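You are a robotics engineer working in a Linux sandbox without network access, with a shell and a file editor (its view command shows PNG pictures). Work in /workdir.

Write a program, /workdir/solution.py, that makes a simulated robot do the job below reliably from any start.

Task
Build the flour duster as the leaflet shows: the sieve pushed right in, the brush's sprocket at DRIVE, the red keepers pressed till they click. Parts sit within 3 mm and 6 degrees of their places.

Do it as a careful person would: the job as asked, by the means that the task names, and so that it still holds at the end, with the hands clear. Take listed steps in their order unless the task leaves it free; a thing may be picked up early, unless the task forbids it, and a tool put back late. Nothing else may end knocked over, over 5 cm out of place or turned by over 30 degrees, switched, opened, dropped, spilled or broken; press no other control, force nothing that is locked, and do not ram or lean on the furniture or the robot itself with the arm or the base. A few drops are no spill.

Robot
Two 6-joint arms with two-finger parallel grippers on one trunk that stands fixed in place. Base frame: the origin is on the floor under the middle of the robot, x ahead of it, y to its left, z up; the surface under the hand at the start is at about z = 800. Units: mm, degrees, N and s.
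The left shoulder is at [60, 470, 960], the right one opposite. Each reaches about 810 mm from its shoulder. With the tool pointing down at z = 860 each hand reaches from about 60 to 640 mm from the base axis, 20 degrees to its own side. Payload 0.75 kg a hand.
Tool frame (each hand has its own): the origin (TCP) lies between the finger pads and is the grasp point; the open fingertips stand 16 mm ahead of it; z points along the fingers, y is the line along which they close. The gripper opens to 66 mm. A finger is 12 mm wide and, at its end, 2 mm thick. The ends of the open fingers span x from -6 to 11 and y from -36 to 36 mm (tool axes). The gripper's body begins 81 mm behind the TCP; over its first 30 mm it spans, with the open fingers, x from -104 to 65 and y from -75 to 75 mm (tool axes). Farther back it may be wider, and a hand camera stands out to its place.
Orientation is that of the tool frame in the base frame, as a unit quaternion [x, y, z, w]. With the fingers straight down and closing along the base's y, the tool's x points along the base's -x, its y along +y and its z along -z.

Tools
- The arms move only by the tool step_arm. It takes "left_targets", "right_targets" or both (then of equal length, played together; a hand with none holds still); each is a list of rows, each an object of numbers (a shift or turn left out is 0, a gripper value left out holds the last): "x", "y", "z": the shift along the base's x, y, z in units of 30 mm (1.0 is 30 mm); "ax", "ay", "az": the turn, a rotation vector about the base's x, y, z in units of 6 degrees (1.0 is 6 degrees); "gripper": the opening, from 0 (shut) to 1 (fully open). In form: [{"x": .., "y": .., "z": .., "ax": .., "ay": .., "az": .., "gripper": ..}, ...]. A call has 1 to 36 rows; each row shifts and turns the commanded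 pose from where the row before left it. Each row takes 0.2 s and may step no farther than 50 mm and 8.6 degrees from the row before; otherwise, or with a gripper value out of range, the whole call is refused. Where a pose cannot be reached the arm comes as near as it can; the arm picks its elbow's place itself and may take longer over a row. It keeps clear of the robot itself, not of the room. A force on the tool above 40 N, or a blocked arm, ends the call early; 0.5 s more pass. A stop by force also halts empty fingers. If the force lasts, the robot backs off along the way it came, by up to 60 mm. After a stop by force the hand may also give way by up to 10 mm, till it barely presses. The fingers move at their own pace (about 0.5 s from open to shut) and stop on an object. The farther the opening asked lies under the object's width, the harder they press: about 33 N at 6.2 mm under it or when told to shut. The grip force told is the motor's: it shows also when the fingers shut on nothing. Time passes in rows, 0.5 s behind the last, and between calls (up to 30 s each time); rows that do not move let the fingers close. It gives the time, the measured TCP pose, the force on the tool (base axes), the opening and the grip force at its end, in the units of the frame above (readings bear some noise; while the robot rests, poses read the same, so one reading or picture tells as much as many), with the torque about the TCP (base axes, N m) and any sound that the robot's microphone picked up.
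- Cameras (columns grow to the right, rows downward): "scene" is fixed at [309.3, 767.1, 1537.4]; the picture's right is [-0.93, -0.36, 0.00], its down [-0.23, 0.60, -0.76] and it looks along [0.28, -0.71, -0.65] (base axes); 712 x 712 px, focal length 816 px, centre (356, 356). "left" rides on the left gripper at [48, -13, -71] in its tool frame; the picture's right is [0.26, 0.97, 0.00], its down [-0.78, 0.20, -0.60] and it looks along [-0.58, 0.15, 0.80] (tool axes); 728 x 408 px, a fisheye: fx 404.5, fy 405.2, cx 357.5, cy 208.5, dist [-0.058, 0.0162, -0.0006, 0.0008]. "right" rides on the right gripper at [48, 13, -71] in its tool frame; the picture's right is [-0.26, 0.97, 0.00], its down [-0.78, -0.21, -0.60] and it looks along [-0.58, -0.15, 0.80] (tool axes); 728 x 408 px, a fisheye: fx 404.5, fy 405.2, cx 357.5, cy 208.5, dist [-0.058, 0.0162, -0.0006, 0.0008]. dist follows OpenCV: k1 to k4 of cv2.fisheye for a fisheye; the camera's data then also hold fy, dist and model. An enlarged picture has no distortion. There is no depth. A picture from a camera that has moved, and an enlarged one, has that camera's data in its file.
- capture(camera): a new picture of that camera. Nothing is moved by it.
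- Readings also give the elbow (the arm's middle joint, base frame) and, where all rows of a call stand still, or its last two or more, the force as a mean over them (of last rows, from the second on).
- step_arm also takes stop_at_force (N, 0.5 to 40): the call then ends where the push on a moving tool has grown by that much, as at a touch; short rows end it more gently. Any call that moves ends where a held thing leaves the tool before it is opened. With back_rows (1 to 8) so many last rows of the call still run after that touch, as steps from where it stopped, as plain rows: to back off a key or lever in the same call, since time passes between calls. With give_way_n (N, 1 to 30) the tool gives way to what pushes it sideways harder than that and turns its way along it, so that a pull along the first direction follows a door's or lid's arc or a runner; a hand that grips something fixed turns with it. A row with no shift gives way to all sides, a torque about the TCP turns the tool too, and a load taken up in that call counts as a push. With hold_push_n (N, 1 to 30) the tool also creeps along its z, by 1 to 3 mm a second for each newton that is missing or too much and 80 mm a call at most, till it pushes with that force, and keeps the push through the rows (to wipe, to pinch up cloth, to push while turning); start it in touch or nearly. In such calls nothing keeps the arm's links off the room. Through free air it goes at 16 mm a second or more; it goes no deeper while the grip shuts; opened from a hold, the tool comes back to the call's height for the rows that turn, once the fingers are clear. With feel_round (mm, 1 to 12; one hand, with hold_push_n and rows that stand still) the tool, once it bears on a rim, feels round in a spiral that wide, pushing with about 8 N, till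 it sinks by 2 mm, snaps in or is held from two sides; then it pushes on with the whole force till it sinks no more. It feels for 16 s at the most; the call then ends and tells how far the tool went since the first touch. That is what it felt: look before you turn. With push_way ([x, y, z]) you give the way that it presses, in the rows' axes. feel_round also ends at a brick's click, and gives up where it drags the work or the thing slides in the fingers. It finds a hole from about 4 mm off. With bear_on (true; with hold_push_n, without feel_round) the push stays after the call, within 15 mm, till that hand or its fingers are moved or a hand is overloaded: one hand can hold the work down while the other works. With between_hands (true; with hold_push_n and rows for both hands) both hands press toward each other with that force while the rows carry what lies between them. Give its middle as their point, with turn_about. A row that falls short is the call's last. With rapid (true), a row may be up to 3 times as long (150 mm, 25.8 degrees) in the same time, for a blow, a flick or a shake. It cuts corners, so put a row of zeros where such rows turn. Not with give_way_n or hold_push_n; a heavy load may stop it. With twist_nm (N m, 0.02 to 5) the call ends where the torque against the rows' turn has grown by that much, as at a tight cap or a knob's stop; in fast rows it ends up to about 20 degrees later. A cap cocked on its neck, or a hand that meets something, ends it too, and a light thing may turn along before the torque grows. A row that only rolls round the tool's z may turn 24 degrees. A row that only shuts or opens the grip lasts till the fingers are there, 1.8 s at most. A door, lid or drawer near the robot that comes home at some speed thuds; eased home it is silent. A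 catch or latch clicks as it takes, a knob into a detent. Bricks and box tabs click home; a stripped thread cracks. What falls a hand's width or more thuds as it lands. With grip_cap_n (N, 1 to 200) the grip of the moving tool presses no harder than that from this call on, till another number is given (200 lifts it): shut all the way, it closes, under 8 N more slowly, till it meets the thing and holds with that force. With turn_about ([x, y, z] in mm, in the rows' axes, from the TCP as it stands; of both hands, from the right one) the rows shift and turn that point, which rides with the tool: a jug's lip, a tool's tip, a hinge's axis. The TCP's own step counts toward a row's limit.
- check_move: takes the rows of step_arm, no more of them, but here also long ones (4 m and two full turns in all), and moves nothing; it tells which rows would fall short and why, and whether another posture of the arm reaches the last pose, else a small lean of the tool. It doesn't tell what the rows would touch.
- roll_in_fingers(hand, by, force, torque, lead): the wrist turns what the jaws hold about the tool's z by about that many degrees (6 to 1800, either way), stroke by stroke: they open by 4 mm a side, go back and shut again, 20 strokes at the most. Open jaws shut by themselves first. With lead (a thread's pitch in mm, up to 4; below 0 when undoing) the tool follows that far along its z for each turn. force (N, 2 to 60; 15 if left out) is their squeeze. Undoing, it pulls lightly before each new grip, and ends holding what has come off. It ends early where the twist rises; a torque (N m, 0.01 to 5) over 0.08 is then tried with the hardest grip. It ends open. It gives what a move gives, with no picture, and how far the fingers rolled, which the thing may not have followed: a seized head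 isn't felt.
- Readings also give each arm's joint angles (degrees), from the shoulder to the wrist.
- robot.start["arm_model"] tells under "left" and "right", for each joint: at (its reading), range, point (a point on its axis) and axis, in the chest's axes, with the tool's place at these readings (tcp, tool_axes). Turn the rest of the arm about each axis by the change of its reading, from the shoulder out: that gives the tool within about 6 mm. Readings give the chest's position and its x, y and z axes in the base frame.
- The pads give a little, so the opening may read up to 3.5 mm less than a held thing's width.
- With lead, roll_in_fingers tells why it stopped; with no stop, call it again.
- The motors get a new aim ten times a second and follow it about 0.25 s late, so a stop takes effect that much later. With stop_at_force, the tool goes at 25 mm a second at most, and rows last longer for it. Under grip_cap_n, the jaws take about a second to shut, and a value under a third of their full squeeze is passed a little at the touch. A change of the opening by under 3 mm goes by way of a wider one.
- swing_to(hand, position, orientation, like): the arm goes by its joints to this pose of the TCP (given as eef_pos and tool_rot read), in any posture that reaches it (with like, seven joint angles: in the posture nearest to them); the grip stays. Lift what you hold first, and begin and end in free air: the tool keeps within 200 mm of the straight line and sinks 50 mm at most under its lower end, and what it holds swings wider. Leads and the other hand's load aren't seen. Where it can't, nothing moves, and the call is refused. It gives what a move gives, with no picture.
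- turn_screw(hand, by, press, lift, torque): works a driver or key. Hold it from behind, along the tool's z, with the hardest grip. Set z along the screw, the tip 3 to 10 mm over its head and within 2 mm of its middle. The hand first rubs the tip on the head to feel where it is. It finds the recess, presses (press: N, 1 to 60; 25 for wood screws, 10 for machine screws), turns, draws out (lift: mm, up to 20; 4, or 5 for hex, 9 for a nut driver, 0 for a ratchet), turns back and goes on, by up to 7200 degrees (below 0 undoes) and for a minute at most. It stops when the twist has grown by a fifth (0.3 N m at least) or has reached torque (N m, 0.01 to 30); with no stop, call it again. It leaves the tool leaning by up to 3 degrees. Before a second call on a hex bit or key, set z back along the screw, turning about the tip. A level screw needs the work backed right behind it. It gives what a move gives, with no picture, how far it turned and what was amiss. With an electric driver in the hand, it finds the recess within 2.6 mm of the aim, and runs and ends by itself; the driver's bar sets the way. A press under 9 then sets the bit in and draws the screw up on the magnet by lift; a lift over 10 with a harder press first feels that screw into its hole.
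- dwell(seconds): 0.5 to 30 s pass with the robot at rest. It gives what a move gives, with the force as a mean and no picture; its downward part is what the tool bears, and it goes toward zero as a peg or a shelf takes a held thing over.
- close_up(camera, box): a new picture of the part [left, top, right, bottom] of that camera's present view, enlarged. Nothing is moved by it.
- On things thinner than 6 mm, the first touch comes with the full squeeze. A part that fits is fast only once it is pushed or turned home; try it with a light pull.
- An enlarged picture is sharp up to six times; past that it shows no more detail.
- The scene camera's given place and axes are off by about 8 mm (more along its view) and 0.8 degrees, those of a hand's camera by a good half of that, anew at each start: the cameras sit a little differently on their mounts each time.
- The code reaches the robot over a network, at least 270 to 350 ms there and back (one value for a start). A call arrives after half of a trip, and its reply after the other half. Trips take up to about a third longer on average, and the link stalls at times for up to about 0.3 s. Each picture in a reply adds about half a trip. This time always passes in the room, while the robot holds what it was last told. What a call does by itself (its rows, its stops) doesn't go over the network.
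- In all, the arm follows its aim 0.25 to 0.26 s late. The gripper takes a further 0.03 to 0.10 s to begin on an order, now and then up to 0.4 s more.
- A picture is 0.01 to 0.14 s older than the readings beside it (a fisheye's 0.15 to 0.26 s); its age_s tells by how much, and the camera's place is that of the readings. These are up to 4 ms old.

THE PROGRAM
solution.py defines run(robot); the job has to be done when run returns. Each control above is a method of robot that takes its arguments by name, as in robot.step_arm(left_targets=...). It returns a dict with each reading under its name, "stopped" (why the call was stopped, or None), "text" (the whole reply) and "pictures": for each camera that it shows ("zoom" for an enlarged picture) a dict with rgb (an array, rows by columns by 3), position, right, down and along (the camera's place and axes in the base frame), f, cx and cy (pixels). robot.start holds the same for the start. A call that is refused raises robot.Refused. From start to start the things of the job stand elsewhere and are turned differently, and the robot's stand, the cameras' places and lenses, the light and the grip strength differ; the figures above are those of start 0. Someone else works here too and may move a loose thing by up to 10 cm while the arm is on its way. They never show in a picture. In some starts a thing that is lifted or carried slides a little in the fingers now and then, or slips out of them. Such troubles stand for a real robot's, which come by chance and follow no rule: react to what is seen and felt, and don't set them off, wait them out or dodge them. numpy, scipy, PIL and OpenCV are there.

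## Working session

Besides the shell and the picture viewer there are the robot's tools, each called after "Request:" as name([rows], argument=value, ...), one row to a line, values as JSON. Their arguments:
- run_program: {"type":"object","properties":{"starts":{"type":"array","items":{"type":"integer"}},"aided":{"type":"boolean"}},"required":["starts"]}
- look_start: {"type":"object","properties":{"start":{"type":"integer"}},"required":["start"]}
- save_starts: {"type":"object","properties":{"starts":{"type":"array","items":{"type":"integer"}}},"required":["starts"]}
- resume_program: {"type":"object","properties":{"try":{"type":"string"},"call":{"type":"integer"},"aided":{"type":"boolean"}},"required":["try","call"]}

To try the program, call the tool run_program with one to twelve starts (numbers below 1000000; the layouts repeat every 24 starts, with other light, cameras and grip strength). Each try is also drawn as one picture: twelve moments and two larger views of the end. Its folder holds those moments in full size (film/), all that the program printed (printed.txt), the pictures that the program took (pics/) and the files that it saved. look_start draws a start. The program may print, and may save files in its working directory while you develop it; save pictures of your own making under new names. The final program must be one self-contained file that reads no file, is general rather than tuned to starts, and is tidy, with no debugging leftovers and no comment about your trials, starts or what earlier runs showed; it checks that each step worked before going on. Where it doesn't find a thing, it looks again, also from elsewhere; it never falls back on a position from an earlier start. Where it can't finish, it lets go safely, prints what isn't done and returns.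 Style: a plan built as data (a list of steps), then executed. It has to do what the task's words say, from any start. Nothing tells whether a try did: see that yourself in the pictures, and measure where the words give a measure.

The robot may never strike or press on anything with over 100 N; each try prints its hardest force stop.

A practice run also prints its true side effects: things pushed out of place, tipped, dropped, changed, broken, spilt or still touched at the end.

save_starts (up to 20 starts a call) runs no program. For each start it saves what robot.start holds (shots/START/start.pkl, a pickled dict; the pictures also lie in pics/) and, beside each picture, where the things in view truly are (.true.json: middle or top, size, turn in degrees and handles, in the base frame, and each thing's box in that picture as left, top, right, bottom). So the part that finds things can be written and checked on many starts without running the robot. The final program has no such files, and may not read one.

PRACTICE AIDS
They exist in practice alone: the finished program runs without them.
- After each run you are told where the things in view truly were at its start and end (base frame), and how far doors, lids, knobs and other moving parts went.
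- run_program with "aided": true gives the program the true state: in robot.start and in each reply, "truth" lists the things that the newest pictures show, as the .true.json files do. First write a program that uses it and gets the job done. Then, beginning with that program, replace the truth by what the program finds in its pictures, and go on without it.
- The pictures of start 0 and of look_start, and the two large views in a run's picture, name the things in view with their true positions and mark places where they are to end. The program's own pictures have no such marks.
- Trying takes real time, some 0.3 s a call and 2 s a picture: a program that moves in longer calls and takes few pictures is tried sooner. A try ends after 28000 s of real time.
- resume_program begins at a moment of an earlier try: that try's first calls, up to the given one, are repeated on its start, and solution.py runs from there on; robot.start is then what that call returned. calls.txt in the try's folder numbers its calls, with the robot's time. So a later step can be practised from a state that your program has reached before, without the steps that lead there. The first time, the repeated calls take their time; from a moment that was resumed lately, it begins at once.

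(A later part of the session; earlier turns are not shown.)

Request:
run_program(starts=[0,1,3,4,5,7,10,11,15,16,19,22], aided=true)

```text
start 0: the program ran to its end; ended at 429 s after 155 calls; force stops 0; side effects: none; picture: runs/025_start0/film.png
truly, at the start (base frame, mm): flour duster trough middle [600.0, -22.0, 844.0], turned 129.0 degrees; sieve drawer middle [743.0, 353.0, 821.0], turned -129.0 degrees; shaft bearing middle [356.0, 220.0, 809.0], turned -60.0 degrees; shaft bearing middle [493.0, 164.0, 813.0], turned 103.0 degrees; brush roller middle [521.0, -344.0, 833.0], turned -85.0 degrees; duster lid middle [636.0, -304.0, 824.0], turned -110.0 degrees; bearing keeper middle [511.0, 382.0, 821.0], turned 141.0 degrees; bearing keeper middle [428.0, 252.0, 813.0], turned -37.0 degrees; green parts board middle [640.0, 270.0, 808.0], turned -90.0 degrees
truly, at the end (base frame, mm): flour duster trough middle [387.0, 35.0, 844.0], turned -147.0 degrees; sieve drawer middle [743.0, 353.0, 821.0], turned -129.0 degrees; shaft bearing middle [368.0, 277.0, 809.0], turned -121.0 degrees; shaft bearing middle [492.0, 166.0, 813.0], turned 99.0 degrees; brush roller middle [521.0, -344.0, 833.0], turned -85.0 degrees; duster lid middle [636.0, -304.0, 824.0], turned -110.0 degrees; bearing keeper middle [511.0, 383.0, 821.0], turned 141.0 degrees; bearing keeper middle [428.0, 252.0, 813.0], turned -37.0 degrees
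truly, parts that move: dial turns from 0 (shut) to 355 (open) degrees: 0 at the start, 0 to 0 on the way, 0 at the end

start 1: the program ran to its end; ended at 500 s after 244 calls; force stops 1, the hardest at 40 N; side effects: none; picture: runs/025_start1/film.png
truly, at the start (base frame, mm): flour duster trough middle [617.0, 7.0, 844.0], turned 176.0 degrees; sieve drawer middle [711.0, 320.0, 824.0], turned -90.0 degrees; shaft bearing middle [462.0, 277.0, 809.0], turned 163.0 degrees; shaft bearing middle [540.0, 241.0, 817.0], turned 155.0 degrees; brush roller middle [530.0, -245.0, 833.0], turned -101.0 degrees; duster lid middle [666.0, -322.0, 824.0], turned -72.0 degrees; bearing keeper middle [566.0, 343.0, 821.0], turned 76.0 degrees; bearing keeper middle [542.0, 144.0, 813.0], turned 69.0 degrees; green parts board middle [640.0, 320.0, 808.0], turned -90.0 degrees
truly, at the end (base frame, mm): flour duster trough middle [374.0, 52.0, 844.0], turned -146.0 degrees; sieve drawer middle [361.0, 72.0, 837.0], turned -146.0 degrees; shaft bearing middle [452.0, 104.0, 851.0], turned -146.0 degrees; brush roller middle [366.0, 46.0, 860.0], turned -146.0 degrees; duster lid middle [666.0, -322.0, 824.0], turned -72.0 degrees; bearing keeper middle [566.0, 343.0, 821.0], turned 77.0 degrees; bearing keeper middle [542.0, 144.0, 813.0], turned 69.0 degrees
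truly, parts that move: dial turns from 0 (shut) to 355 (open) degrees: 0 at the start, 0 to 0 on the way, 0 at the end

start 3: the program ran to its end; ended at 549 s after 230 calls; force stops 0; side effects: none; picture: runs/025_start3/film.png
truly, at the start (base frame, mm): flour duster trough middle [618.0, 59.0, 844.0], turned 11.0 degrees; sieve drawer middle [703.0, 358.0, 824.0], turned -87.0 degrees; shaft bearing middle [492.0, 250.0, 814.0], turned -52.0 degrees; shaft bearing middle [555.0, 244.0, 817.0], turned -125.0 degrees; brush roller middle [551.0, -259.0, 833.0], turned -91.0 degrees; duster lid middle [677.0, -195.0, 824.0], turned 62.0 degrees; bearing keeper middle [377.0, 341.0, 813.0], turned -11.0 degrees; bearing keeper middle [489.0, 348.0, 819.0], turned -78.0 degrees; green parts board middle [632.0, 354.0, 808.0], turned -87.0 degrees
truly, at the end (base frame, mm): flour duster trough middle [379.0, 47.0, 844.0], turned -145.0 degrees; sieve drawer middle [366.0, 67.0, 837.0], turned -145.0 degrees; shaft bearing middle [302.0, -7.0, 851.0], turned -145.0 degrees; brush roller middle [376.0, 45.0, 856.0], turned -145.0 degrees; duster lid middle [380.0, 47.0, 896.0], turned 35.0 degrees; bearing keeper middle [302.0, -7.0, 874.0], turned 35.0 degrees
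truly, parts that move: dial turns from 0 (shut) to 355 (open) degrees: 0 at the start, 0 to 0 on the way, 0 at the end

start 4: the program ran to its end; ended at 332 s after 150 calls; force stops 0; side effects: duster bearing0 is still touched; picture: runs/025_start4/film.png
truly, at the start (base frame, mm): flour duster trough middle [655.0, -67.0, 844.0], turned -104.0 degrees; sieve drawer middle [742.0, 265.0, 824.0], turned -90.0 degrees; shaft bearing middle [502.0, 199.0, 816.0], turned -65.0 degrees; brush roller middle [511.0, -418.0, 833.0], turned -82.0 degrees; duster lid middle [507.0, -138.0, 816.0], turned -87.0 degrees; bearing keeper middle [428.0, 134.0, 813.0], turned -180.0 degrees; bearing keeper middle [575.0, 161.0, 821.0], turned -171.0 degrees; tool box lid middle [570.0, 835.0, 975.0], turned to -0.0 degrees (shut 0.0, open 100.0); steel tool box middle [575.0, 844.0, 885.0], turned -90.0 degrees; dial middle [540.0, 500.0, 848.0], turned to 0.0 degrees (shut 0.0, open 355.0); kitchen timer middle [540.0, 500.0, 817.0], turned -90.0 degrees
truly, at the end (base frame, mm): flour duster trough middle [374.0, 23.0, 844.0], turned -146.0 degrees; sieve drawer middle [360.0, 43.0, 837.0], turned -146.0 degrees; shaft bearing middle [362.0, 320.0, 836.0], turned -121.0 degrees; shaft bearing middle [503.0, 199.0, 815.0], turned -64.0 degrees; brush roller middle [511.0, -418.0, 833.0], turned -82.0 degrees; duster lid middle [338.0, -312.0, 816.0], turned -104.0 degrees; bearing keeper middle [578.0, 161.0, 821.0], turned -172.0 degrees; dial middle [540.0, 500.0, 848.0], turned to 0.0 degrees (shut 0.0, open 355.0); kitchen timer middle [540.0, 500.0, 817.0], turned -90.0 degrees; green parts board middle [644.0, 219.0, 808.0], turned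 -91.0 degrees
truly, parts that move: tool box lid turns from 0 (shut) to 100 (open) degrees: -0 at the start, -0 to -0 on the way, -0 at the end; dial turns from 0 (shut) to 355 (open) degrees: 0 at the start, 0 to 0 on the way, 0 at the end

start 5: the program ran to its end; ended at 457 s after 211 calls; force stops 1, the hardest at 40 N; side effects: none; picture: runs/025_start5/film.png
truly, at the start (base frame, mm): flour duster trough middle [523.0, -130.0, 844.0], turned 9.0 degrees; sieve drawer middle [721.0, 310.0, 824.0], turned 91.0 degrees; shaft bearing middle [630.0, 380.0, 817.0], turned -23.0 degrees; shaft bearing middle [626.0, 52.0, 809.0], turned 102.0 degrees; brush roller middle [551.0, -383.0, 833.0], turned -89.0 degrees; duster lid middle [708.0, -438.0, 824.0], turned -116.0 degrees; bearing keeper middle [551.0, 257.0, 821.0], turned -148.0 degrees; bearing keeper middle [651.0, 123.0, 808.0], turned 29.0 degrees; tool box lid middle [570.0, 835.0, 975.0], turned to -0.0 degrees (shut 0.0, open 100.0); steel tool box middle [575.0, 844.0, 885.0], turned -90.0 degrees
truly, at the end (base frame, mm): flour duster trough middle [382.0, 49.0, 844.0], turned -144.0 degrees; sieve drawer middle [368.0, 68.0, 837.0], turned -144.0 degrees; shaft bearing middle [459.0, 104.0, 851.0], turned -144.0 degrees; shaft bearing middle [626.0, 52.0, 809.0], turned 102.0 degrees; brush roller middle [551.0, -383.0, 833.0], turned -89.0 degrees; duster lid middle [708.0, -438.0, 824.0], turned -116.0 degrees; bearing keeper middle [551.0, 257.0, 821.0], turned -148.0 degrees; bearing keeper middle [651.0, 123.0, 808.0], turned 5.0 degrees
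truly, parts that move: tool box lid turns from 0 (shut) to 100 (open) degrees: -0 at the start, -0 to -0 on the way, -0 at the end; dial turns from 0 (shut) to 355 (open) degrees: 0 at the start, 0 to 0 on the way, 0 at the end

start 7: the program ran to its end; ended at 809 s after 384 calls; force stops 1, the hardest at 40 N; side effects: none; picture: runs/025_start7/film.png
truly, at the start (base frame, mm): flour duster trough middle [430.0, -90.0, 844.0], turned 4.0 degrees; sieve drawer middle [742.0, 261.0, 824.0], turned 20.0 degrees; shaft bearing middle [550.0, 178.0, 817.0], turned -12.0 degrees; shaft bearing middle [459.0, 25.0, 809.0], turned 128.0 degrees; brush roller middle [566.0, -364.0, 833.0], turned -90.0 degrees; duster lid middle [437.0, -285.0, 816.0], turned 96.0 degrees; bearing keeper middle [396.0, 135.0, 813.0], turned -32.0 degrees; bearing keeper middle [452.0, 202.0, 813.0], turned -8.0 degrees
truly, at the end (base frame, mm): flour duster trough middle [387.0, 22.0, 844.0], turned -146.0 degrees; sieve drawer middle [374.0, 42.0, 837.0], turned -146.0 degrees; shaft bearing middle [464.0, 75.0, 851.0], turned 34.0 degrees; brush roller middle [381.0, 18.0, 859.0], turned -145.0 degrees; duster lid middle [437.0, -285.0, 816.0], turned 96.0 degrees; bearing keeper middle [410.0, 282.0, 813.0], turned -120.0 degrees; bearing keeper middle [452.0, 202.0, 813.0], turned -8.0 degrees
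truly, parts that move: dial turns from 0 (shut) to 355 (open) degrees: 0 at the start, 0 to 0 on the way, 0 at the end

start 10: the program ran to its end; ended at 308 s after 126 calls; force stops 0; side effects: none; picture: runs/025_start10/film.png
truly, at the start (base frame, mm): flour duster trough middle [403.0, 59.0, 844.0], turned 33.0 degrees; sieve drawer middle [441.0, 306.0, 812.0], turned -17.0 degrees; shaft bearing middle [567.0, 21.0, 809.0], turned 175.0 degrees; shaft bearing middle [582.0, 86.0, 809.0], turned 177.0 degrees; brush roller middle [515.0, -231.0, 833.0], turned -82.0 degrees; duster lid middle [650.0, -242.0, 824.0], turned 140.0 degrees; bearing keeper middle [593.0, 343.0, 821.0], turned 96.0 degrees; bearing keeper middle [607.0, 168.0, 813.0], turned 119.0 degrees; green fittings board middle [588.0, -217.0, 818.0], turned -82.0 degrees; green parts board middle [622.0, 361.0, 808.0], turned -84.0 degrees
truly, at the end (base frame, mm): flour duster trough middle [380.0, 50.0, 844.0], turned -147.0 degrees; sieve drawer middle [367.0, 69.0, 837.0], turned -147.0 degrees; shaft bearing middle [567.0, 21.0, 809.0], turned 175.0 degrees; shaft bearing middle [459.0, 101.0, 851.0], turned -146.0 degrees; brush roller middle [515.0, -231.0, 833.0], turned -82.0 degrees; duster lid middle [650.0, -242.0, 824.0], turned 140.0 degrees; bearing keeper middle [593.0, 343.0, 821.0], turned 96.0 degrees; bearing keeper middle [607.0, 168.0, 813.0], turned 119.0 degrees
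truly, parts that move: dial turns from 0 (shut) to 355 (open) degrees: 0 at the start, 0 to 0 on the way, 0 at the end

start 11: the program ran to its end; ended at 374 s after 174 calls; force stops 0; side effects: none; picture: runs/025_start11/film.png
truly, at the start (base frame, mm): flour duster trough middle [655.0, 8.0, 844.0], turned -89.0 degrees; sieve drawer middle [700.0, 339.0, 824.0], turned -84.0 degrees; shaft bearing middle [492.0, 204.0, 808.0], turned -130.0 degrees; shaft bearing middle [529.0, 114.0, 809.0], turned 122.0 degrees; brush roller middle [533.0, -331.0, 833.0], turned -74.0 degrees; duster lid middle [632.0, -305.0, 824.0], turned -95.0 degrees; bearing keeper middle [515.0, 309.0, 821.0], turned 76.0 degrees; bearing keeper middle [561.0, 213.0, 821.0], turned -52.0 degrees; green parts board middle [630.0, 331.0, 808.0], turned -84.0 degrees
truly, at the end (base frame, mm): flour duster trough middle [374.0, 58.0, 844.0], turned -145.0 degrees; sieve drawer middle [361.0, 78.0, 837.0], turned -145.0 degrees; shaft bearing middle [492.0, 204.0, 808.0], turned -130.0 degrees; shaft bearing middle [450.0, 112.0, 851.0], turned 35.0 degrees; brush roller middle [533.0, -331.0, 833.0], turned -74.0 degrees; duster lid middle [632.0, -305.0, 824.0], turned -95.0 degrees; bearing keeper middle [515.0, 309.0, 821.0], turned 76.0 degrees; bearing keeper middle [561.0, 213.0, 821.0], turned -52.0 degrees
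truly, parts that move: dial turns from 0 (shut) to 355 (open) degrees: 0 at the start, 0 to 0 on the way, 0 at the end

start 15: the program ran to its end; ended at 165 s after 68 calls; force stops 0; side effects: none; picture: runs/025_start15/film.png
truly, at the start (base frame, mm): flour duster trough middle [668.0, -67.0, 844.0], turned -84.0 degrees; sieve drawer middle [711.0, 220.0, 824.0], turned -90.0 degrees; shaft bearing middle [630.0, 333.0, 817.0], turned -87.0 degrees; shaft bearing middle [556.0, -145.0, 809.0], turned 38.0 degrees; brush roller middle [511.0, -376.0, 833.0], turned -87.0 degrees; duster lid middle [601.0, -419.0, 824.0], turned 90.0 degrees; bearing keeper middle [410.0, 87.0, 813.0], turned 34.0 degrees; bearing keeper middle [482.0, 123.0, 808.0], turned -115.0 degrees; green fittings board middle [585.0, -368.0, 818.0], turned -87.0 degrees
truly, at the end (base frame, mm): flour duster trough middle [668.0, -67.0, 844.0], turned -84.0 degrees; sieve drawer middle [711.0, 220.0, 824.0], turned -90.0 degrees; shaft bearing middle [630.0, 333.0, 817.0], turned -87.0 degrees; shaft bearing middle [556.0, -145.0, 809.0], turned 38.0 degrees; brush roller middle [511.0, -376.0, 833.0], turned -87.0 degrees; duster lid middle [601.0, -419.0, 824.0], turned 90.0 degrees; bearing keeper middle [429.0, 216.0, 813.0], turned 61.0 degrees; bearing keeper middle [482.0, 123.0, 808.0], turned -115.0 degrees
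truly, parts that move: dial turns from 0 (shut) to 355 (open) degrees: 0 at the start, 0 to 0 on the way, 0 at the end

start 16: the program ran to its end; ended at 682 s after 304 calls; force stops 0; side effects: none; picture: runs/025_start16/film.png
truly, at the start (base frame, mm): flour duster trough middle [684.0, 75.0, 844.0], turned 156.0 degrees; sieve drawer middle [543.0, 498.0, 814.0], turned -172.0 degrees; shaft bearing middle [499.0, 98.0, 809.0], turned 20.0 degrees; shaft bearing middle [585.0, 213.0, 809.0], turned 25.0 degrees; brush roller middle [571.0, -262.0, 833.0], turned -82.0 degrees; duster lid middle [742.0, -301.0, 824.0], turned -96.0 degrees; bearing keeper middle [634.0, 386.0, 821.0], turned 99.0 degrees; bearing keeper middle [502.0, 181.0, 813.0], turned -115.0 degrees; green parts board middle [690.0, 379.0, 808.0], turned -91.0 degrees
truly, at the end (base frame, mm): flour duster trough middle [390.0, 51.0, 844.0], turned -146.0 degrees; sieve drawer middle [377.0, 71.0, 837.0], turned -146.0 degrees; shaft bearing middle [468.0, 105.0, 851.0], turned 34.0 degrees; brush roller middle [384.0, 48.0, 859.0], turned -145.0 degrees; duster lid middle [743.0, -301.0, 824.0], turned -96.0 degrees; bearing keeper middle [634.0, 386.0, 821.0], turned 99.0 degrees; bearing keeper middle [502.0, 181.0, 813.0], turned -115.0 degrees
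truly, parts that move: dial turns from 0 (shut) to 355 (open) degrees: 0 at the start, 0 to 0 on the way, 0 at the end

start 19: the program ran to its end; ended at 813 s after 358 calls; force stops 1, the hardest at 40 N; side effects: none; picture: runs/025_start19/film.png
truly, at the start (base frame, mm): flour duster trough middle [470.0, -84.0, 844.0], turned 163.0 degrees; sieve drawer middle [697.0, 144.0, 822.0], turned -92.0 degrees; shaft bearing middle [351.0, 298.0, 809.0], turned -112.0 degrees; shaft bearing middle [488.0, 249.0, 808.0], turned 2.0 degrees; brush roller middle [528.0, -354.0, 833.0], turned -100.0 degrees; duster lid middle [696.0, -461.0, 824.0], turned -81.0 degrees; bearing keeper middle [411.0, 236.0, 813.0], turned -123.0 degrees; bearing keeper middle [390.0, 53.0, 813.0], turned -55.0 degrees; green parts board middle [640.0, 220.0, 808.0], turned -90.0 degrees; dial middle [540.0, 500.0, 848.0], turned to 0.0 degrees (shut 0.0, open 355.0); kitchen timer middle [540.0, 500.0, 817.0], turned -90.0 degrees; green fittings board middle [602.0, -363.0, 818.0], turned -100.0 degrees
truly, at the end (base frame, mm): flour duster trough middle [396.0, 32.0, 844.0], turned -150.0 degrees; sieve drawer middle [383.0, 53.0, 837.0], turned -150.0 degrees; shaft bearing middle [478.0, 79.0, 851.0], turned -150.0 degrees; shaft bearing middle [315.0, -15.0, 851.0], turned -150.0 degrees; brush roller middle [394.0, 30.0, 856.0], turned -150.0 degrees; duster lid middle [398.0, 33.0, 896.0], turned 30.0 degrees; bearing keeper middle [315.0, -14.0, 874.0], turned -150.0 degrees; bearing keeper middle [478.0, 79.0, 874.0], turned -150.0 degrees
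truly, parts that move: dial turns from 0 (shut) to 355 (open) degrees: 0 at the start, 0 to 0 on the way, 0 at the end

start 22: the program ran to its end; ended at 211 s after 96 calls; force stops 0; side effects: none; picture: runs/025_start22/film.png
truly, at the start (base frame, mm): flour duster trough middle [537.0, 83.0, 844.0], turned 138.0 degrees; sieve drawer middle [791.0, 392.0, 824.0], turned 25.0 degrees; shaft bearing middle [594.0, 470.0, 817.0], turned -6.0 degrees; shaft bearing middle [635.0, 347.0, 817.0], turned -31.0 degrees; brush roller middle [564.0, -281.0, 833.0], turned -78.0 degrees; duster lid middle [722.0, -300.0, 824.0], turned -141.0 degrees; bearing keeper middle [531.0, 419.0, 808.0], turned -91.0 degrees; bearing keeper middle [560.0, 344.0, 821.0], turned -19.0 degrees
truly, at the end (base frame, mm): flour duster trough middle [385.0, 47.0, 844.0], turned -146.0 degrees; sieve drawer middle [791.0, 392.0, 824.0], turned 25.0 degrees; shaft bearing middle [594.0, 470.0, 817.0], turned -6.0 degrees; shaft bearing middle [635.0, 347.0, 817.0], turned -31.0 degrees; brush roller middle [564.0, -281.0, 833.0], turned -78.0 degrees; duster lid middle [722.0, -300.0, 824.0], turned -141.0 degrees; bearing keeper middle [531.0, 419.0, 808.0], turned -91.0 degrees; bearing keeper middle [560.0, 344.0, 821.0], turned -19.0 degrees
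truly, parts that move: dial turns from 0 (shut) to 355 (open) degrees: 0 at the start, 0 to 0 on the way, 0 at the end
```

```bash
cd /workdir; ls; ls src dev; wc -l src/*.py; ls runs | tail -30
```

```text
dev
mont.py
ov.py
pics
runs
shots
solution.py
src
start0
v
dev:
D_cal.pkl
D_finger.pkl
D_hzoom_bearing.pkl
D_hzoom_drawer.pkl
D_hzoom_dusterlid.pkl
D_hzoom_keeper.pkl
D_hzoom_roller.pkl
D_hzoom_trough.pkl
D_park.pkl
D_szoom_bearing.pkl
D_szoom_drawer.pkl
D_szoom_dusterlid.pkl
D_szoom_keeper.pkl
D_szoom_roller.pkl
D_szoom_trough.pkl
V_bearing.pkl
V_keeper.pkl
__pycache__
base.py
cad.py
calposes.pkl
data.py
ed.py
fp.py
hooks.py
layouts.pkl
lid.txt
mj.py
mv.py
nu.py
off.py
parts.py
shapes.py
stub.sh
t1.py
t10.py
t11.py
t12.py
t13.py
t14.py
t15.py
t16.py
t17.py
t18.py
t19.py
t2.py
t20.py
t21.py
t22.py
t23.py
t24.py
t25.py
t26.py
t27.py
t28.py
t29.py
t3.py
t4.py
t5.py
t6.py
t7.py
t8.py
t9.py
tviews.pkl
util.py
x1.py
x2.py

src:
a_geometry.py
b_models.py
c_vision.py
d_arm.py
e_world.py
f_skills.py
g_main.py
  210 src/a_geometry.py
  117 src/b_models.py
  313 src/c_vision.py
  221 src/d_arm.py
  289 src/e_world.py
  537 src/f_skills.py
   50 src/g_main.py
 1737 total
012_start4
012_start9
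013_start10
013_start2
013_start5
014_start10
014_start13
014_start2
015_start13
016_start13
017_start13
018_start13
019_start13
020_start13
021_start13
022_start13
023_start13
024_start13
025_start0
025_start1
025_start10
025_start11
025_start15
025_start16
025_start19
025_start22
025_start3
025_start4
025_start5
025_start7
```

```bash
cd /workdir; cat src/f_skills.py
```

```text
from e_world import *
# ---------------------------------------------------------------- handling the parts

# seat: the part's pose in the trough. out: the way back out of it, in the trough's axes. The part is measured at
# hover, lined up at ready, has entered after the places of inside and is pushed on to home: these are offsets from
# the seat. slack: how well it must be lined up. spare: how much the fingers open to let go. watched: from how many
# sides the other hand's camera looks on; with none, the hand's own does.
Fitting = collections.namedtuple('Fitting', 'part seat out hover ready inside home slack spare watched')
Sighting = collections.namedtuple('Sighting', 'pose ray')
Move = collections.namedtuple('Move', 'arm grip goal')

WORK = (385.0, 50.0, -146.0)
NEAR_EDGE = 250.0


def fused(sightings):
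    """The pose that agrees best with sightings from several sides, each trusted little along its ray."""
    base = sightings[0].pose
    weights = [np.eye(3) - 0.97 * np.outer(ray, ray) for _, ray in sightings]
    place = np.linalg.solve(sum(weights), sum(weight @ T[:3, 3] for weight, (T, _) in zip(weights, sightings)))
    return pose(rot(np.mean([rotvec(T @ inverse(base)) for T, _ in sightings], 0)) @ base[:3, :3], place)


class Builder(World):
    def __init__(self, robot, fittings):
        super().__init__(robot)
        self.fittings, self.work, self.reserved = fittings, flat(*WORK[:2], TABLE, WORK[2]), []
        self.trough_doubted = False

    # ---- choosing grips and places

    def holder(self, thing):
        return next((arm for arm in self.arms if arm.load is thing), None)

    def assembly(self, fitting):
        """The trough and all that is in it by the time of a fitting, in the trough's frame."""
        earlier = itertools.takewhile(lambda other: other is not fitting, self.fittings)
        return [(TROUGH.solid, np.eye(4))] + [(other.part.solid, other.seat) for other in earlier]

    def enters(self, fitting, twin, grip, margin=0.5):
        """Whether the hand has room to put a part in with this grip, and to let go."""
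        end = shift(z=max(fitting.home[2], 0)) @ fitting.seat @ twin @ grip.pose
        return clearance(hand_at(end, grip.width + 2.5), self.assembly(fitting), 0.5) >= margin

    def has_room(self, thing, T, grip, margin):
        """Whether the open hand has room round a thing that lies at T."""
        hand, itself = hand_at(T @ grip.pose, grip.opening), [] if self.holder(thing) else [(thing.part.solid, T)]
        return (corners_of(hand)[:, 2].min() > TABLE + 0.5
                and clearance(hand, itself + [(BOARD, S) for S in self.boards] + self.fence, 0.5) >= 0.5
                and clearance(hand, [other.solid for other in self.loose(thing)], margin) >= margin)

    def moves(self, thing, goals, costs, margin):
        """Moves that take a thing to one of these poses, the easiest first."""
        holder, ranked = self.holder(thing), []
        for arm in [holder] if holder else self.arms:
            grips = [Grip(inverse(arm.hold), arm.width + 1.5, min(arm.width + 10, WIDE), 0)] if holder else thing.part.grips
            poses = np.array([grip.pose for grip in grips])
            taking = np.zeros(1) if holder else arm.strain(thing.pose @ poses) + [grip.cost for grip in grips]
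            usable = np.flatnonzero(taking < np.inf)
            total = taking[usable] + arm.strain(goals[:, None] @ poses[usable]) + costs[:, None]
            for column, index in enumerate(usable):
                rows = np.argsort(total[:, column])[:400]
                ranked += [(total[row, column], arm, grips[index], row) for row in rows if total[row, column] < np.inf]
        takes = {}
        for _, arm, grip, row in sorted(ranked, key=first):
            if id(grip) not in takes:
                takes[id(grip)] = bool(holder) or self.has_room(thing, thing.pose, grip, margin)
            if takes[id(grip)]:
                yield Move(arm, grip, row)

    def move_in(self, thing, fitting):
        """A move that fits the thing straight away, if there is one. Its goal is the twin to be used."""
        twins = thing.part.twins
        seats = np.array([shift(z=8) @ self.trough.pose @ shift(*fitting.ready) @ fitting.seat @ twin for twin in twins])
        return next((move._replace(goal=twins[move.goal]) for move in self.moves(thing, seats, np.zeros(len(seats)), 2)
                     if self.enters(fitting, twins[move.goal], move.grip)), None)

    def onward(self, part, places, fitting):
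        """How much trouble it will be to fit a part from each of these poses."""
        trouble = np.full(len(places), np.inf)
        upright = np.array([grip.pose for grip in part.grips if grip.pose[2, 2] < -0.6 and grip.cost < 5][::3])
        final = [(grip, twin) for grip in part.grips if grip.pose[2, 2] < -0.6 for twin in part.twins]
        for arm in self.arms:
            strains = arm.strain(np.array([self.work @ fitting.seat @ twin @ grip.pose for grip, twin in final]))
            ranked = sorted(zip(strains + [grip.cost for grip, _ in final], final), key=first)
            good = list(itertools.islice(((cost, grip.pose) for cost, (grip, twin) in ranked
                                          if cost < np.inf and self.enters(fitting, twin, grip)), 5))
            if good:
                far = np.linalg.norm(places[:, :2, 3] - arm.shoulder[:2], axis=1) / 100
                direct = (arm.strain(places[:, None] @ np.array([T for _, T in good])) + [cost for cost, _ in good]).min(1)
                trouble = np.min([trouble, direct, 16 + far + arm.strain(places[:, None] @ upright).min(1), 45 + 3 * far], 0)
        return trouble

    def move_aside(self, thing, fitting):
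        """A move that sets the thing down out of the way, where it is easier to fit from; with no fitting, just as it is held."""
        part, others = thing.part, self.obstacles(thing) + self.reserved
        extent = corners_of(self.obstacles(thing))
        probe = Solid([box(-20, 20, -20, 20, 0, 20)], step=10)
        spots = [np.array([x, y, TABLE]) for x in range(300, 640, 35) for y in range(-420, 520, 35)
                 if y < extent[:, 1].max() and clearance([(probe, shift(x, y, TABLE))], others, 25) >= 25]
        rests = part.rests if thing.pose[2, 2] < 0.6 else part.rests[:1]
        rotations = turns(rests, 15, 180 if len(part.twins) > len(rests) else 360)
        if fitting is None:
            rotations = turns([thing.pose[:3, :3]], 30)
        lying = [pose(R, (*-(R @ part.solid.middle)[:2], -(part.solid.corners @ R[2]).min())) for R in rotations]
        places = np.array([shift(*spot) @ T for spot in spots for T in lying])
        places = places[(places[:, 0, :3] @ part.solid.corners.T).min(1) + places[:, 0, 3] > NEAR_EDGE + 15]
        costs = np.linalg.norm(places[:, :3, 3] - thing.pose[:3, 3], axis=1) / 150 + 3 * (np.abs(places[:, 2, 1]) > 0.9)
        if fitting:
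            costs += self.onward(part, places, fitting)
        free = {}
        for margin in (5, 0.5):
            for move in self.moves(thing, places, costs, margin):
                if move.goal not in free:
                    free[move.goal] = clearance([(part.solid, places[move.goal])], others, 28) >= 28
                if free[move.goal] and self.has_room(thing, places[move.goal], move.grip, 8):
                    return move._replace(goal=places[move.goal])
        if fitting and self.holder(thing):
            return self.move_aside(thing, None)
        raise Setback('no hand can take the %s' % thing.name)

    # ---- taking and setting down

    def refine(self, thing, camera, place=None, radius=None):
        """Measures a thing that is known within a few millimetres. Gives the rating and the pose."""
        place = thing.middle if place is None else place
        picture = self.picture(camera, around(place, radius or thing.part.solid.radius + 10), thing)
        doubt = (2.5, 3, 4, 4) if thing.part.solid.radius < 50 else (3, 3, 1.5, 1.5)
        score, T = track(thing.part, picture, thing.pose, doubt)
        return score, thing.part.tidy(T)

    def take(self, thing, arm, grip):
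        self.travel(arm, thing.pose @ grip.pose @ shift(z=-38), grip.opening)
        score, T = self.refine(thing, arm)
        if score < 1.1 or gap(T @ grip.pose, thing.pose @ grip.pose)[0] > 9:
            raise Setback('the %s is not where it was' % thing.name)
        self.put(thing, T)
        target = T @ grip.pose
        arm.go(target @ shift(z=-20))
        arm.reach(target @ shift(z=-20), 1.2 if grip.opening - grip.width < 8 else 2)
        arm.go(target, pace=7)
        arm.reach(target @ shift(z=0.5), 1.3, 2)
        miss = inverse(arm.tcp) @ target
        miss[1, 3] = 0
        arm.jaws(0)
        if not -4.5 < arm.width - grip.width < 2.5:
            self.release(arm, grip.opening)
            raise Setback('the fingers missed the %s' % thing.name)
        arm.load, arm.hold, arm.gripped, arm.setbacks = thing, miss @ inverse(grip.pose), arm.width, 0

    def lift(self, arm):
        arm.go(shift(z=22) @ arm.tcp)

    def release(self, arm, opening, back=35):
        """Opens the fingers and draws them back."""
        if arm.load:
            self.put(arm.load, arm.tcp @ arm.hold)
        arm.load = None
        arm.jaws(opening)
        arm.go(arm.tcp @ shift(z=-back))

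    def measure_hold(self, arm, picture=None, doubt=(1.5, 0.6, 1.5, 1.5, 4, 1.5)):
        """Measures how the thing lies in the fingers: it may have slid, or swung round the line between the pads.
        Gives whether it could be made out."""
        thing, pads = arm.load, arm.tcp @ shift(*PAD)
        if arm.emptied:
            raise Setback('the %s has slipped out of the fingers' % thing.name)
        thing.pose = arm.tcp @ arm.hold
        picture = picture or self.picture(arm, around(thing.middle, thing.part.solid.radius + 15), thing)
        T, edges = close_fit(thing.part.solid, picture, thing.pose, doubt, pads)
        for angles in ((-15, 0, 15), (-60, -45, -30, 30, 45, 60)):
            other, match = best_of(fit(thing.part.solid, picture, pads @ turn(Y, angle) @ inverse(pads) @ thing.pose,
                                       np.maximum(doubt, (5, 1, 5, 3, 7, 3)), pads, 48) for angle in angles)
            if match > edges + 0.05 + 0.002 * gap(T, other)[1]:
                T, edges = other, match
            if edges > 0.38:
                break
        if edges > 0.25:
            thing.pose = thing.part.tidy(T)
            arm.hold = inverse(arm.tcp) @ thing.pose
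        return edges > 0.25

    def set_down(self, arm, place):
        thing = arm.load
        self.travel(arm, shift(z=18) @ place @ inverse(arm.hold))
        if arm.setbacks < 4:
            self.measure_hold(arm)
        target = place @ inverse(arm.hold)
        if arm.strain(shift(z=2) @ target) == np.inf:
            raise Setback('the %s has shifted in the fingers' % thing.name)
        arm.reach(shift(z=10) @ target, 3)
        arm.go(shift(z=-0.5) @ target, pace=4, pressing=True)
        if arm.miss(target)[2] < -2.5:
            arm.go(shift(z=arm.miss(target)[2]) @ arm.tcp, pace=4, pressing=True)
        arm.relax()
        self.release(arm, arm.width + 12)

    def put_aside(self, thing, fitting):
        move = self.move_aside(thing, fitting)
        if not move.arm.load:
            self.take(thing, move.arm, move.grip)
            self.lift(move.arm)
        self.set_down(move.arm, move.goal)

    # ---- bringing the trough within reach

    def haul_path(self, goals):
        """Trough poses from where it stands to one of these (x, y, heading), clear of the boards and of most parts."""
        start = np.array([*self.trough.pose[:2, 3], heading(self.trough.pose[:, 0])])
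        obstacles = [(apply(T, solid.skin[::len(solid.skin) // 70 + 1])[:, :2], solid is BOARD)
                     for solid, T in self.obstacles(self.trough) if all(T is not thing.pose or thing.seat is None for thing in self.things)]
        chance, best = np.random.default_rng(0), (np.inf,)
        for trial in range(500):
            goal = np.array(goals[trial % len(goals)], float)
            goal[2] = start[2] + wrap(goal[2] - start[2])
            via = start + (goal - start) * np.r_[[chance.uniform(0.3, 1)] * 2, chance.uniform(0, 1)]
            via += chance.normal(size=3) * (15, 30, 25) * chance.uniform(0, 1) * min(norm(goal - start) / 150, 1)
            length = sum(np.hypot(norm(leg[:2]), 2.2 * leg[2]) for leg in (via - start, goal - via))
            legs = [np.linspace(a, b, int(np.hypot(norm((b - a)[:2]), 2.2 * (b - a)[2]) / 12) + 2)[1:] for a, b in ((start, via), (via, goal))]
            path = np.vstack(legs)
            c, s = np.cos(np.radians(path[:, 2:])), np.sin(np.radians(path[:, 2:]))
            reach = 120 * np.abs(c[:, 0]) + 60 * np.abs(s[:, 0])
            cost = length / 100 + norm(goal[:2] - WORK[:2]) / 12
            cost += np.maximum(NEAR_EDGE - 5 - path[:, 0] + reach, 0).max() + np.maximum(path[:, 0] + reach - 780, 0).mean()
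            for points, board in obstacles:
                dx, dy = points[:, 0] - path[:, :1], points[:, 1] - path[:, 1:2]
                apart = np.maximum(np.abs(dx * c + dy * s) - 120, np.abs(dy * c - dx * s) - 60).min(1)
                cost += (np.maximum(16 - apart, 0) ** 2).sum() / 100 if board else 2.0 * (apart.min() < 14)
            best = min(best, (cost, trial, path))
        return [flat(x, y, TABLE, yaw) for x, y, yaw in best[2]]

    def stroke(self, path):
        """The grip that takes the trough farthest along a path, as a move whose goal is that much of the path."""
        poses, ranked = np.array([self.trough.pose] + path), []
        for arm in self.arms:
            strains = arm.strain(poses[:, None] @ np.array([grip.pose for grip in TROUGH.grips]))
            for grip, strain in zip(TROUGH.grips, strains.T):
                steps = int(np.cumprod(strain < np.inf).sum()) - 1
                steps = min(steps, 7 if grip.cost > 2 else 14 if grip.cost else steps)
                if steps > 0:
                    ranked.append((strain[0] + strain[:steps + 1].mean() + 2 * grip.cost - 0.7 * steps, Move(arm, grip, path[:steps])))
        for _, move in sorted(ranked, key=first):
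            if self.has_room(self.trough, self.trough.pose, move.grip, 1):
                return move
        raise Setback('no hand can take the trough')

    def bring_trough(self):
        """Slides the trough to where both hands reach it, after clearing its way and the room before its front."""
        goals = [(WORK[0] + dx, WORK[1] + dy, WORK[2]) for dx in (-10, 0, 15) for dy in (-30, -15, 0, 15, 30)]
        for _ in range(16):
            path = self.haul_path(goals)
            self.work, goals = path[-1], [(*path[-1][:2, 3], WORK[2])]
            arrived = gap(self.trough.pose, self.work)[0] < 12 and gap(self.trough.pose, self.work)[1] < 5
            outline = Solid([box(-120, 120, -60, 60, 0, 88)], step=10)
            self.reserved = [(outline, T) for T in path[::-2]] + [(Solid([box(-90, 90, -165, 0, 0, 88)], step=10), self.work)]
< truncated lines 256-257 >
...s None and clearance([thing.solid], self.reserved, 12) < 12]
            held = [arm.load for arm in self.arms if arm.load]
            if held or in_way:
                thing = (held or sorted(in_way, key=lambda thing: thing.pose[0, 3]))[0]
                if not held:
                    self.examine(thing)
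                if held or clearance([thing.solid], self.reserved, 12) < 12:
                    self.put_aside(thing, next(fitting for fitting in self.fittings if fitting.part is thing.part))
            elif arrived:
                self.work = self.trough.pose
                return
            else:
                arm, grip, stretch = self.stroke(path)
                self.take(self.trough, arm, grip)
                try:
                    arm.follow([T @ grip.pose for T in stretch], pressing=True)
                    for _ in range(2):
                        if max(gap(arm.tcp, stretch[-1] @ grip.pose)) > 4:
                            arm.go(stretch[-1] @ grip.pose, pressing=True)
                    arm.relax()
                finally:
                    self.release(arm, grip.opening)
                self.examine(self.trough)
        raise Setback('the trough does not come')

    # ---- fitting

    def view_of_trough(self, camera, thing, fitting, shoves=(0,)):
        """A picture of a thing at the trough, in which the trough is measured and then counts as hiding it.
        shoves: how far the trough may have been pushed back."""
        mouth = self.trough.pose @ shift(fitting.seat[0, 3], 0, 70)
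        points = np.vstack([around(mouth[:3, 3], thing.part.solid.radius + 30), corners_of([thing.solid])])
        picture = self.picture(camera, points, thing, self.trough)
        hiders = picture.hiders
        picture.hiders = hiders + [thing.solid]
        T, edges = best_of(close_fit(TROUGH.solid, picture, levelled(self.trough.pose) @ shift(y=shove),
                                     (2.5, 2.5, 1, 0.25, 0.25, 1.5 if shove else 0.7), mouth) for shove in shoves)
        if edges < 0.25:
            self.trough_doubted = True
            raise Setback('the trough is not where it was')
        self.put(self.trough, T)
        picture.hiders = hiders + [self.trough.solid]
        return picture

    def tool_at(self, arm, fitting, twin, offset):
        return self.trough.pose @ shift(*offset) @ fitting.seat @ twin @ inverse(arm.hold)

    def watch(self, arms, thing, distance, rays=()):
        """Takes a hand's camera to where it sees most of a thing at the trough, from another side than these rays."""
        mouth = apply(self.trough.pose, (0, 0, 60))
        place = thing.middle if thing.part.solid.radius < 50 else (thing.middle + mouth) / 2
        ranked = []
        for rank, (arm, T) in enumerate(itertools.islice(self.viewpoints(self.trough, arms, place, distance, 75), 40)):
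            eye, hiders = apply(T @ arm.fix, arm.lens.camera[:3, 3]), hand_at(T, WIDE)[:2]
            hiders += self.other(arm).solids()[:3] if self.other(arm).load else []
            cost = rank / 8 + sum(12 * max(unit(place - eye) @ self.trough.pose[:3, :3] @ ray, 0) ** 4 for ray in rays)
            for weight, (solid, S), others in ((14, thing.solid, [self.trough.solid]), (5, self.trough.solid, [])):
                points = apply(S, solid.points[solid.edges_seen(apply(inverse(S), eye), 100)])
                seen = arm.lens.shows(arm.lens.project(apply(inverse(T @ arm.fix), points)), 10)
                for hider, H in hiders + others:
                    seen &= ~hider.hides(apply(inverse(H), points), apply(inverse(H), eye), 1)
                cost -= weight * seen.mean()
            ranked.append((cost, arm, T))
        if not ranked:
            raise Setback('no hand finds a place to look from')
        _, arm, T = min(ranked, key=first)
        self.travel(arm, T, WIDE, beside_other=bool(self.other(arm).load))
        return arm

    def sighting(self, thing, camera):
        """The thing's pose and the direction in which it is seen, in the trough's frame."""
        return Sighting(inverse(self.trough.pose) @ thing.pose, unit(thing.middle - camera.eye) @ self.trough.pose[:3, :3])

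    def line_up(self, arm, fitting, twin):
        """Holds a part before its place and measures both in the same pictures. Gives the camera."""
        thing, camera = arm.load, arm
        doubt = (2.5, 2.5, 2.5, 1.5, 4, 1.5) if fitting.watched else (1.5, 0.6, 1.5, 1.5, 4, 1.5)
        for _ in range(3):
            hover, sightings = self.tool_at(arm, fitting, twin, fitting.hover), []
            self.travel(arm, hover)
            thing.pose = arm.tcp @ arm.hold
            for _ in range(max(fitting.watched, 1)):
                if fitting.watched:
                    camera = self.watch([self.other(arm)], thing, 290, [ray for _, ray in sightings])
                if not self.measure_hold(arm, self.view_of_trough(camera, thing, fitting), doubt):
                    raise Setback('the %s cannot be made out in the fingers' % thing.name)
                sightings.append(self.sighting(thing, camera))
            arm.hold = inverse(arm.tcp) @ thing.part.tidy(self.trough.pose @ fused(sightings))
            if (not self.enters(fitting, twin, Grip(inverse(arm.hold), arm.width + 1.3, 0, 0), -1.5 * bool(fitting.watched))
                    or arm.strain(self.tool_at(arm, fitting, twin, fitting.ready)) == np.inf):
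                raise Setback('the %s has shifted in the fingers' % thing.name)
            if max(gap(hover, self.tool_at(arm, fitting, twin, fitting.hover))) < 14:
                return camera
        raise Setback('the %s does not lie still in the fingers' % thing.name)

    def enter(self, arm, fitting, twin, camera):
        """Puts the part's tip into its place; if it bears on the rim, it feels its way in."""
        thing, way = arm.load, -self.trough.pose[:3, :3] @ fitting.out
        ready = self.tool_at(arm, fitting, twin, fitting.ready)

        def lag():
            return arm.miss(self.tool_at(arm, fitting, twin, fitting.inside[-1])) @ way

        arm.home_in(ready, way, fitting.slack)
        try:
            start = shift(*way * (arm.miss(ready) @ way)) @ arm.tcp
            path = [shift(*self.trough.pose[:3, :3] @ np.subtract(at, fitting.ready)) @ start for at in fitting.inside]
            arm.go(*path, pace=5, pressing=True)
            if thing.part is SIEVE:
                thing.pose = arm.tcp @ arm.hold
                self.view_of_trough(camera, thing, fitting, (0, 8, 16, 24, 32))
            elif 5 < lag() < 10:
                arm.go(path[-1], pace=5, pressing=True)
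            if lag() > 6 and thing.part in (BEARING, KEEPER):
                arm.feel_in(way)
            if lag() > 6:
                raise Setback('the %s does not go in' % thing.name)
        except Setback:
            arm.relax()
            arm.go(shift(*way * (arm.miss(ready) @ way - 15)) @ arm.tcp, pace=6)
            raise

    def press_home(self, arm, fitting, twin):
        """Pushes on, harder each time, till the part is home or clicks, and lets go."""
        thing, way = arm.load, -self.trough.pose[:3, :3] @ fitting.out
        home, seated = (self.tool_at(arm, fitting, twin, at) for at in (fitting.home, (0, 0, 0)))
        home = shift(*way * (arm.miss(home) @ way)) @ arm.tcp
        with contextlib.suppress(Setback):
            for _ in range({KEEPER: 5, LID: 2}.get(thing.part, 3)):
                arm.go(home, pace=5, pressing=True)
                if self.clicked() if thing.part is KEEPER else min(arm.miss(seated) @ way, arm.miss(home) @ way) < 1.8:
                    break
            arm.relax(keep=thing.part is KEEPER)
        thing.seat = fitting.seat @ twin
        self.release(arm, arm.width + fitting.spare, 50)
        self.put(self.trough, self.trough.pose)
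        if thing.part is KEEPER:
            thing.latched, self.link.heard = self.clicked(), []

    def clicked(self):
        return self.link.heard[-1:] in (['snap'], ['click'])

    def listen(self):
        """After a pop no keeper counts as clicked in any more."""
        for thing in self.things:
            thing.latched &= 'pop' not in self.link.heard
        self.link.heard = []

    def inspect(self, thing, fitting, camera):
        """Measures a fitted part. Gives a sighting, if it is there."""
        picture = self.view_of_trough(camera, thing, fitting, (0, 8, 16) if thing.part is SIEVE else (0,))
        solid, seated = thing.solid
        about = pose(self.trough.pose[:3, :3], thing.middle)
        doubt = np.r_[1.5 + 2.5 * np.abs(fitting.out), 3.5, 1.5, 1.5]
        T, edges = best_of(close_fit(solid, picture, shift(*about[:3, :3] @ fitting.out * short) @ seated, doubt, about)
                           for short in (0, 4, 9, 16))
        thing.pose = thing.part.tidy(T)
        return [self.sighting(thing, camera)] if edges > 0.28 else []

    def insert(self, fitting):
        """Takes a part, if need be by way of the table, and puts it in. Gives the camera that sees it there."""
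        spare = [thing for thing in self.things if thing.part is fitting.part and thing.seat is None]
        self.survey(spare)
        thing = max(spare, key=lambda thing: thing.pose[1, 3] + 1000 * bool(self.holder(thing)))
        self.listen()
        for _ in range(5):
            holder = self.holder(thing)
            if not holder:
                self.examine(thing)
            move = None if holder and holder.setbacks > 1 else self.move_in(thing, fitting)
            if move:
                arm, grip, twin = move
                if not holder:
                    self.take(thing, arm, grip)
                    self.lift(arm)
                camera = self.line_up(arm, fitting, twin)
                self.enter(arm, fitting, twin, camera)
                self.press_home(arm, fitting, twin)
                return camera
            self.put_aside(thing, fitting)
        raise Setback('the %s cannot be brought into a good grip' % thing.name)

    def press_again(self, thing, fitting):
        """Grips a fitted part anew and presses it home; a keeper is eased out first, so that it clicks again."""
        twin = inverse(fitting.seat) @ thing.seat
        for arm, grip, _ in self.moves(thing, np.array([self.trough.pose @ thing.seat]), np.zeros(1), 0.5):
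            if self.enters(fitting, twin, grip):
                self.listen()
                self.take(thing, arm, grip)
                if thing.part is KEEPER:
                    arm.go(shift(z=5) @ arm.tcp, pace=5)
                self.press_home(arm, fitting, twin)
                return
        raise Setback('no hand can press the %s home' % thing.name)

    def occupant(self, fitting):
        return next((thing for thing in self.things if thing.seat is not None and gap(thing.seat, fitting.seat)[0] < 1), None)

    def fit(self, fitting):
        """Puts a part in, unless it is there already, and makes sure that it sits."""
        if self.trough_doubted:
            self.examine(self.trough)
            self.trough_doubted = False
        distance, angle = gap(self.trough.pose, self.work)
        if distance > 35 or angle > 12:
            self.bring_trough()
        camera = None if self.occupant(fitting) else self.insert(fitting)
        thing = self.occupant(fitting)
        for _ in range(3):
            short, aside = self.verdict(thing, fitting, camera)
            self.listen()
            if aside > 2.5 or short > 1.8 and thing.part in (BRUSH, LID):
                break
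            if short < 1.8 and (thing.latched or thing.part is not KEEPER):
                thing.pose = self.trough.pose @ thing.seat
                return
            self.press_again(thing, fitting)
            camera = None
        thing.seat = None
        raise Setback('the %s does not sit in its place' % thing.name)

    def verdict(self, thing, fitting, camera):
        """A fitted part's misfit; a bad one is borne out by a look from another side."""
        sightings, rays, short, aside = [], [], 0, np.inf
        while len(sightings) <= max(fitting.watched, 1) and len(rays) < 4 and (short > 1.8 or aside > 2.5):
            camera = camera or self.watch(self.arms, thing, 150 + 1.2 * thing.part.solid.radius, rays)
            sightings += self.inspect(thing, fitting, camera)
            rays, camera = rays + [self.sighting(thing, camera).ray], None
            if len(sightings) >= max(fitting.watched, 1):
                short, aside = self.misfit(thing, fitting, fused(sightings))
        return short, aside

    def secure(self, keepers, lid):
        """If a keeper has popped out since it clicked: the lid off, the keepers in again, the lid on."""
        self.listen()
        if not all(self.occupant(fitting) and self.occupant(fitting).latched for fitting in keepers):
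            cover = next(thing for thing in self.things if thing.part is lid.part)
            if cover.seat is not None or self.holder(cover) or gap(cover.pose, self.trough.pose @ lid.seat)[0] < 40:
                cover.seat = None
                if not self.holder(cover):
                    self.examine(cover)
                self.put_aside(cover, lid)
            for fitting in keepers:
                self.fit(fitting)
        if not self.occupant(lid):
            self.fit(lid)
            self.listen()
        if not all(self.occupant(fitting).latched for fitting in keepers):
            raise Setback('a keeper has popped out')

    def misfit(self, thing, fitting, T):
        """How far a part at T in the trough stands short of its seat, and how far it is off otherwise."""
        solid, thing.pose = thing.part.solid, self.trough.pose @ T
        miss = apply(T, solid.middle) - apply(thing.seat, solid.middle)
        askew = angle_between(T[:3, 0], thing.seat[:3, 0]) if thing.part.round else gap(T, thing.seat)[1]
        return miss @ fitting.out, max(norm(np.cross(miss, fitting.out)), askew / 1.6)

    def recover(self):
        """After a setback: notes what is still in the fingers, and takes empty hands out of touch."""
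        for arm in self.arms:
            with contextlib.suppress(Setback):
                arm.send([{'x': 0.0}])
                if arm.load and arm.emptied:
                    arm.load.pose, arm.load, self.trough_doubted = None, None, True
                elif arm.load:
                    arm.load.pose, arm.setbacks = arm.tcp @ arm.hold, arm.setbacks + 1

    def give_up(self):
        """Sets down what the hands hold and takes them away."""
        for _ in range(3):
            try:
                for arm in self.arms:
                    if arm.load:
                        self.put_aside(arm.load, None)
                return self.stand_clear()
            except Setback:
                self.recover()

    def stand_clear(self):
        for arm in self.arms:
            self.park(arm)
```

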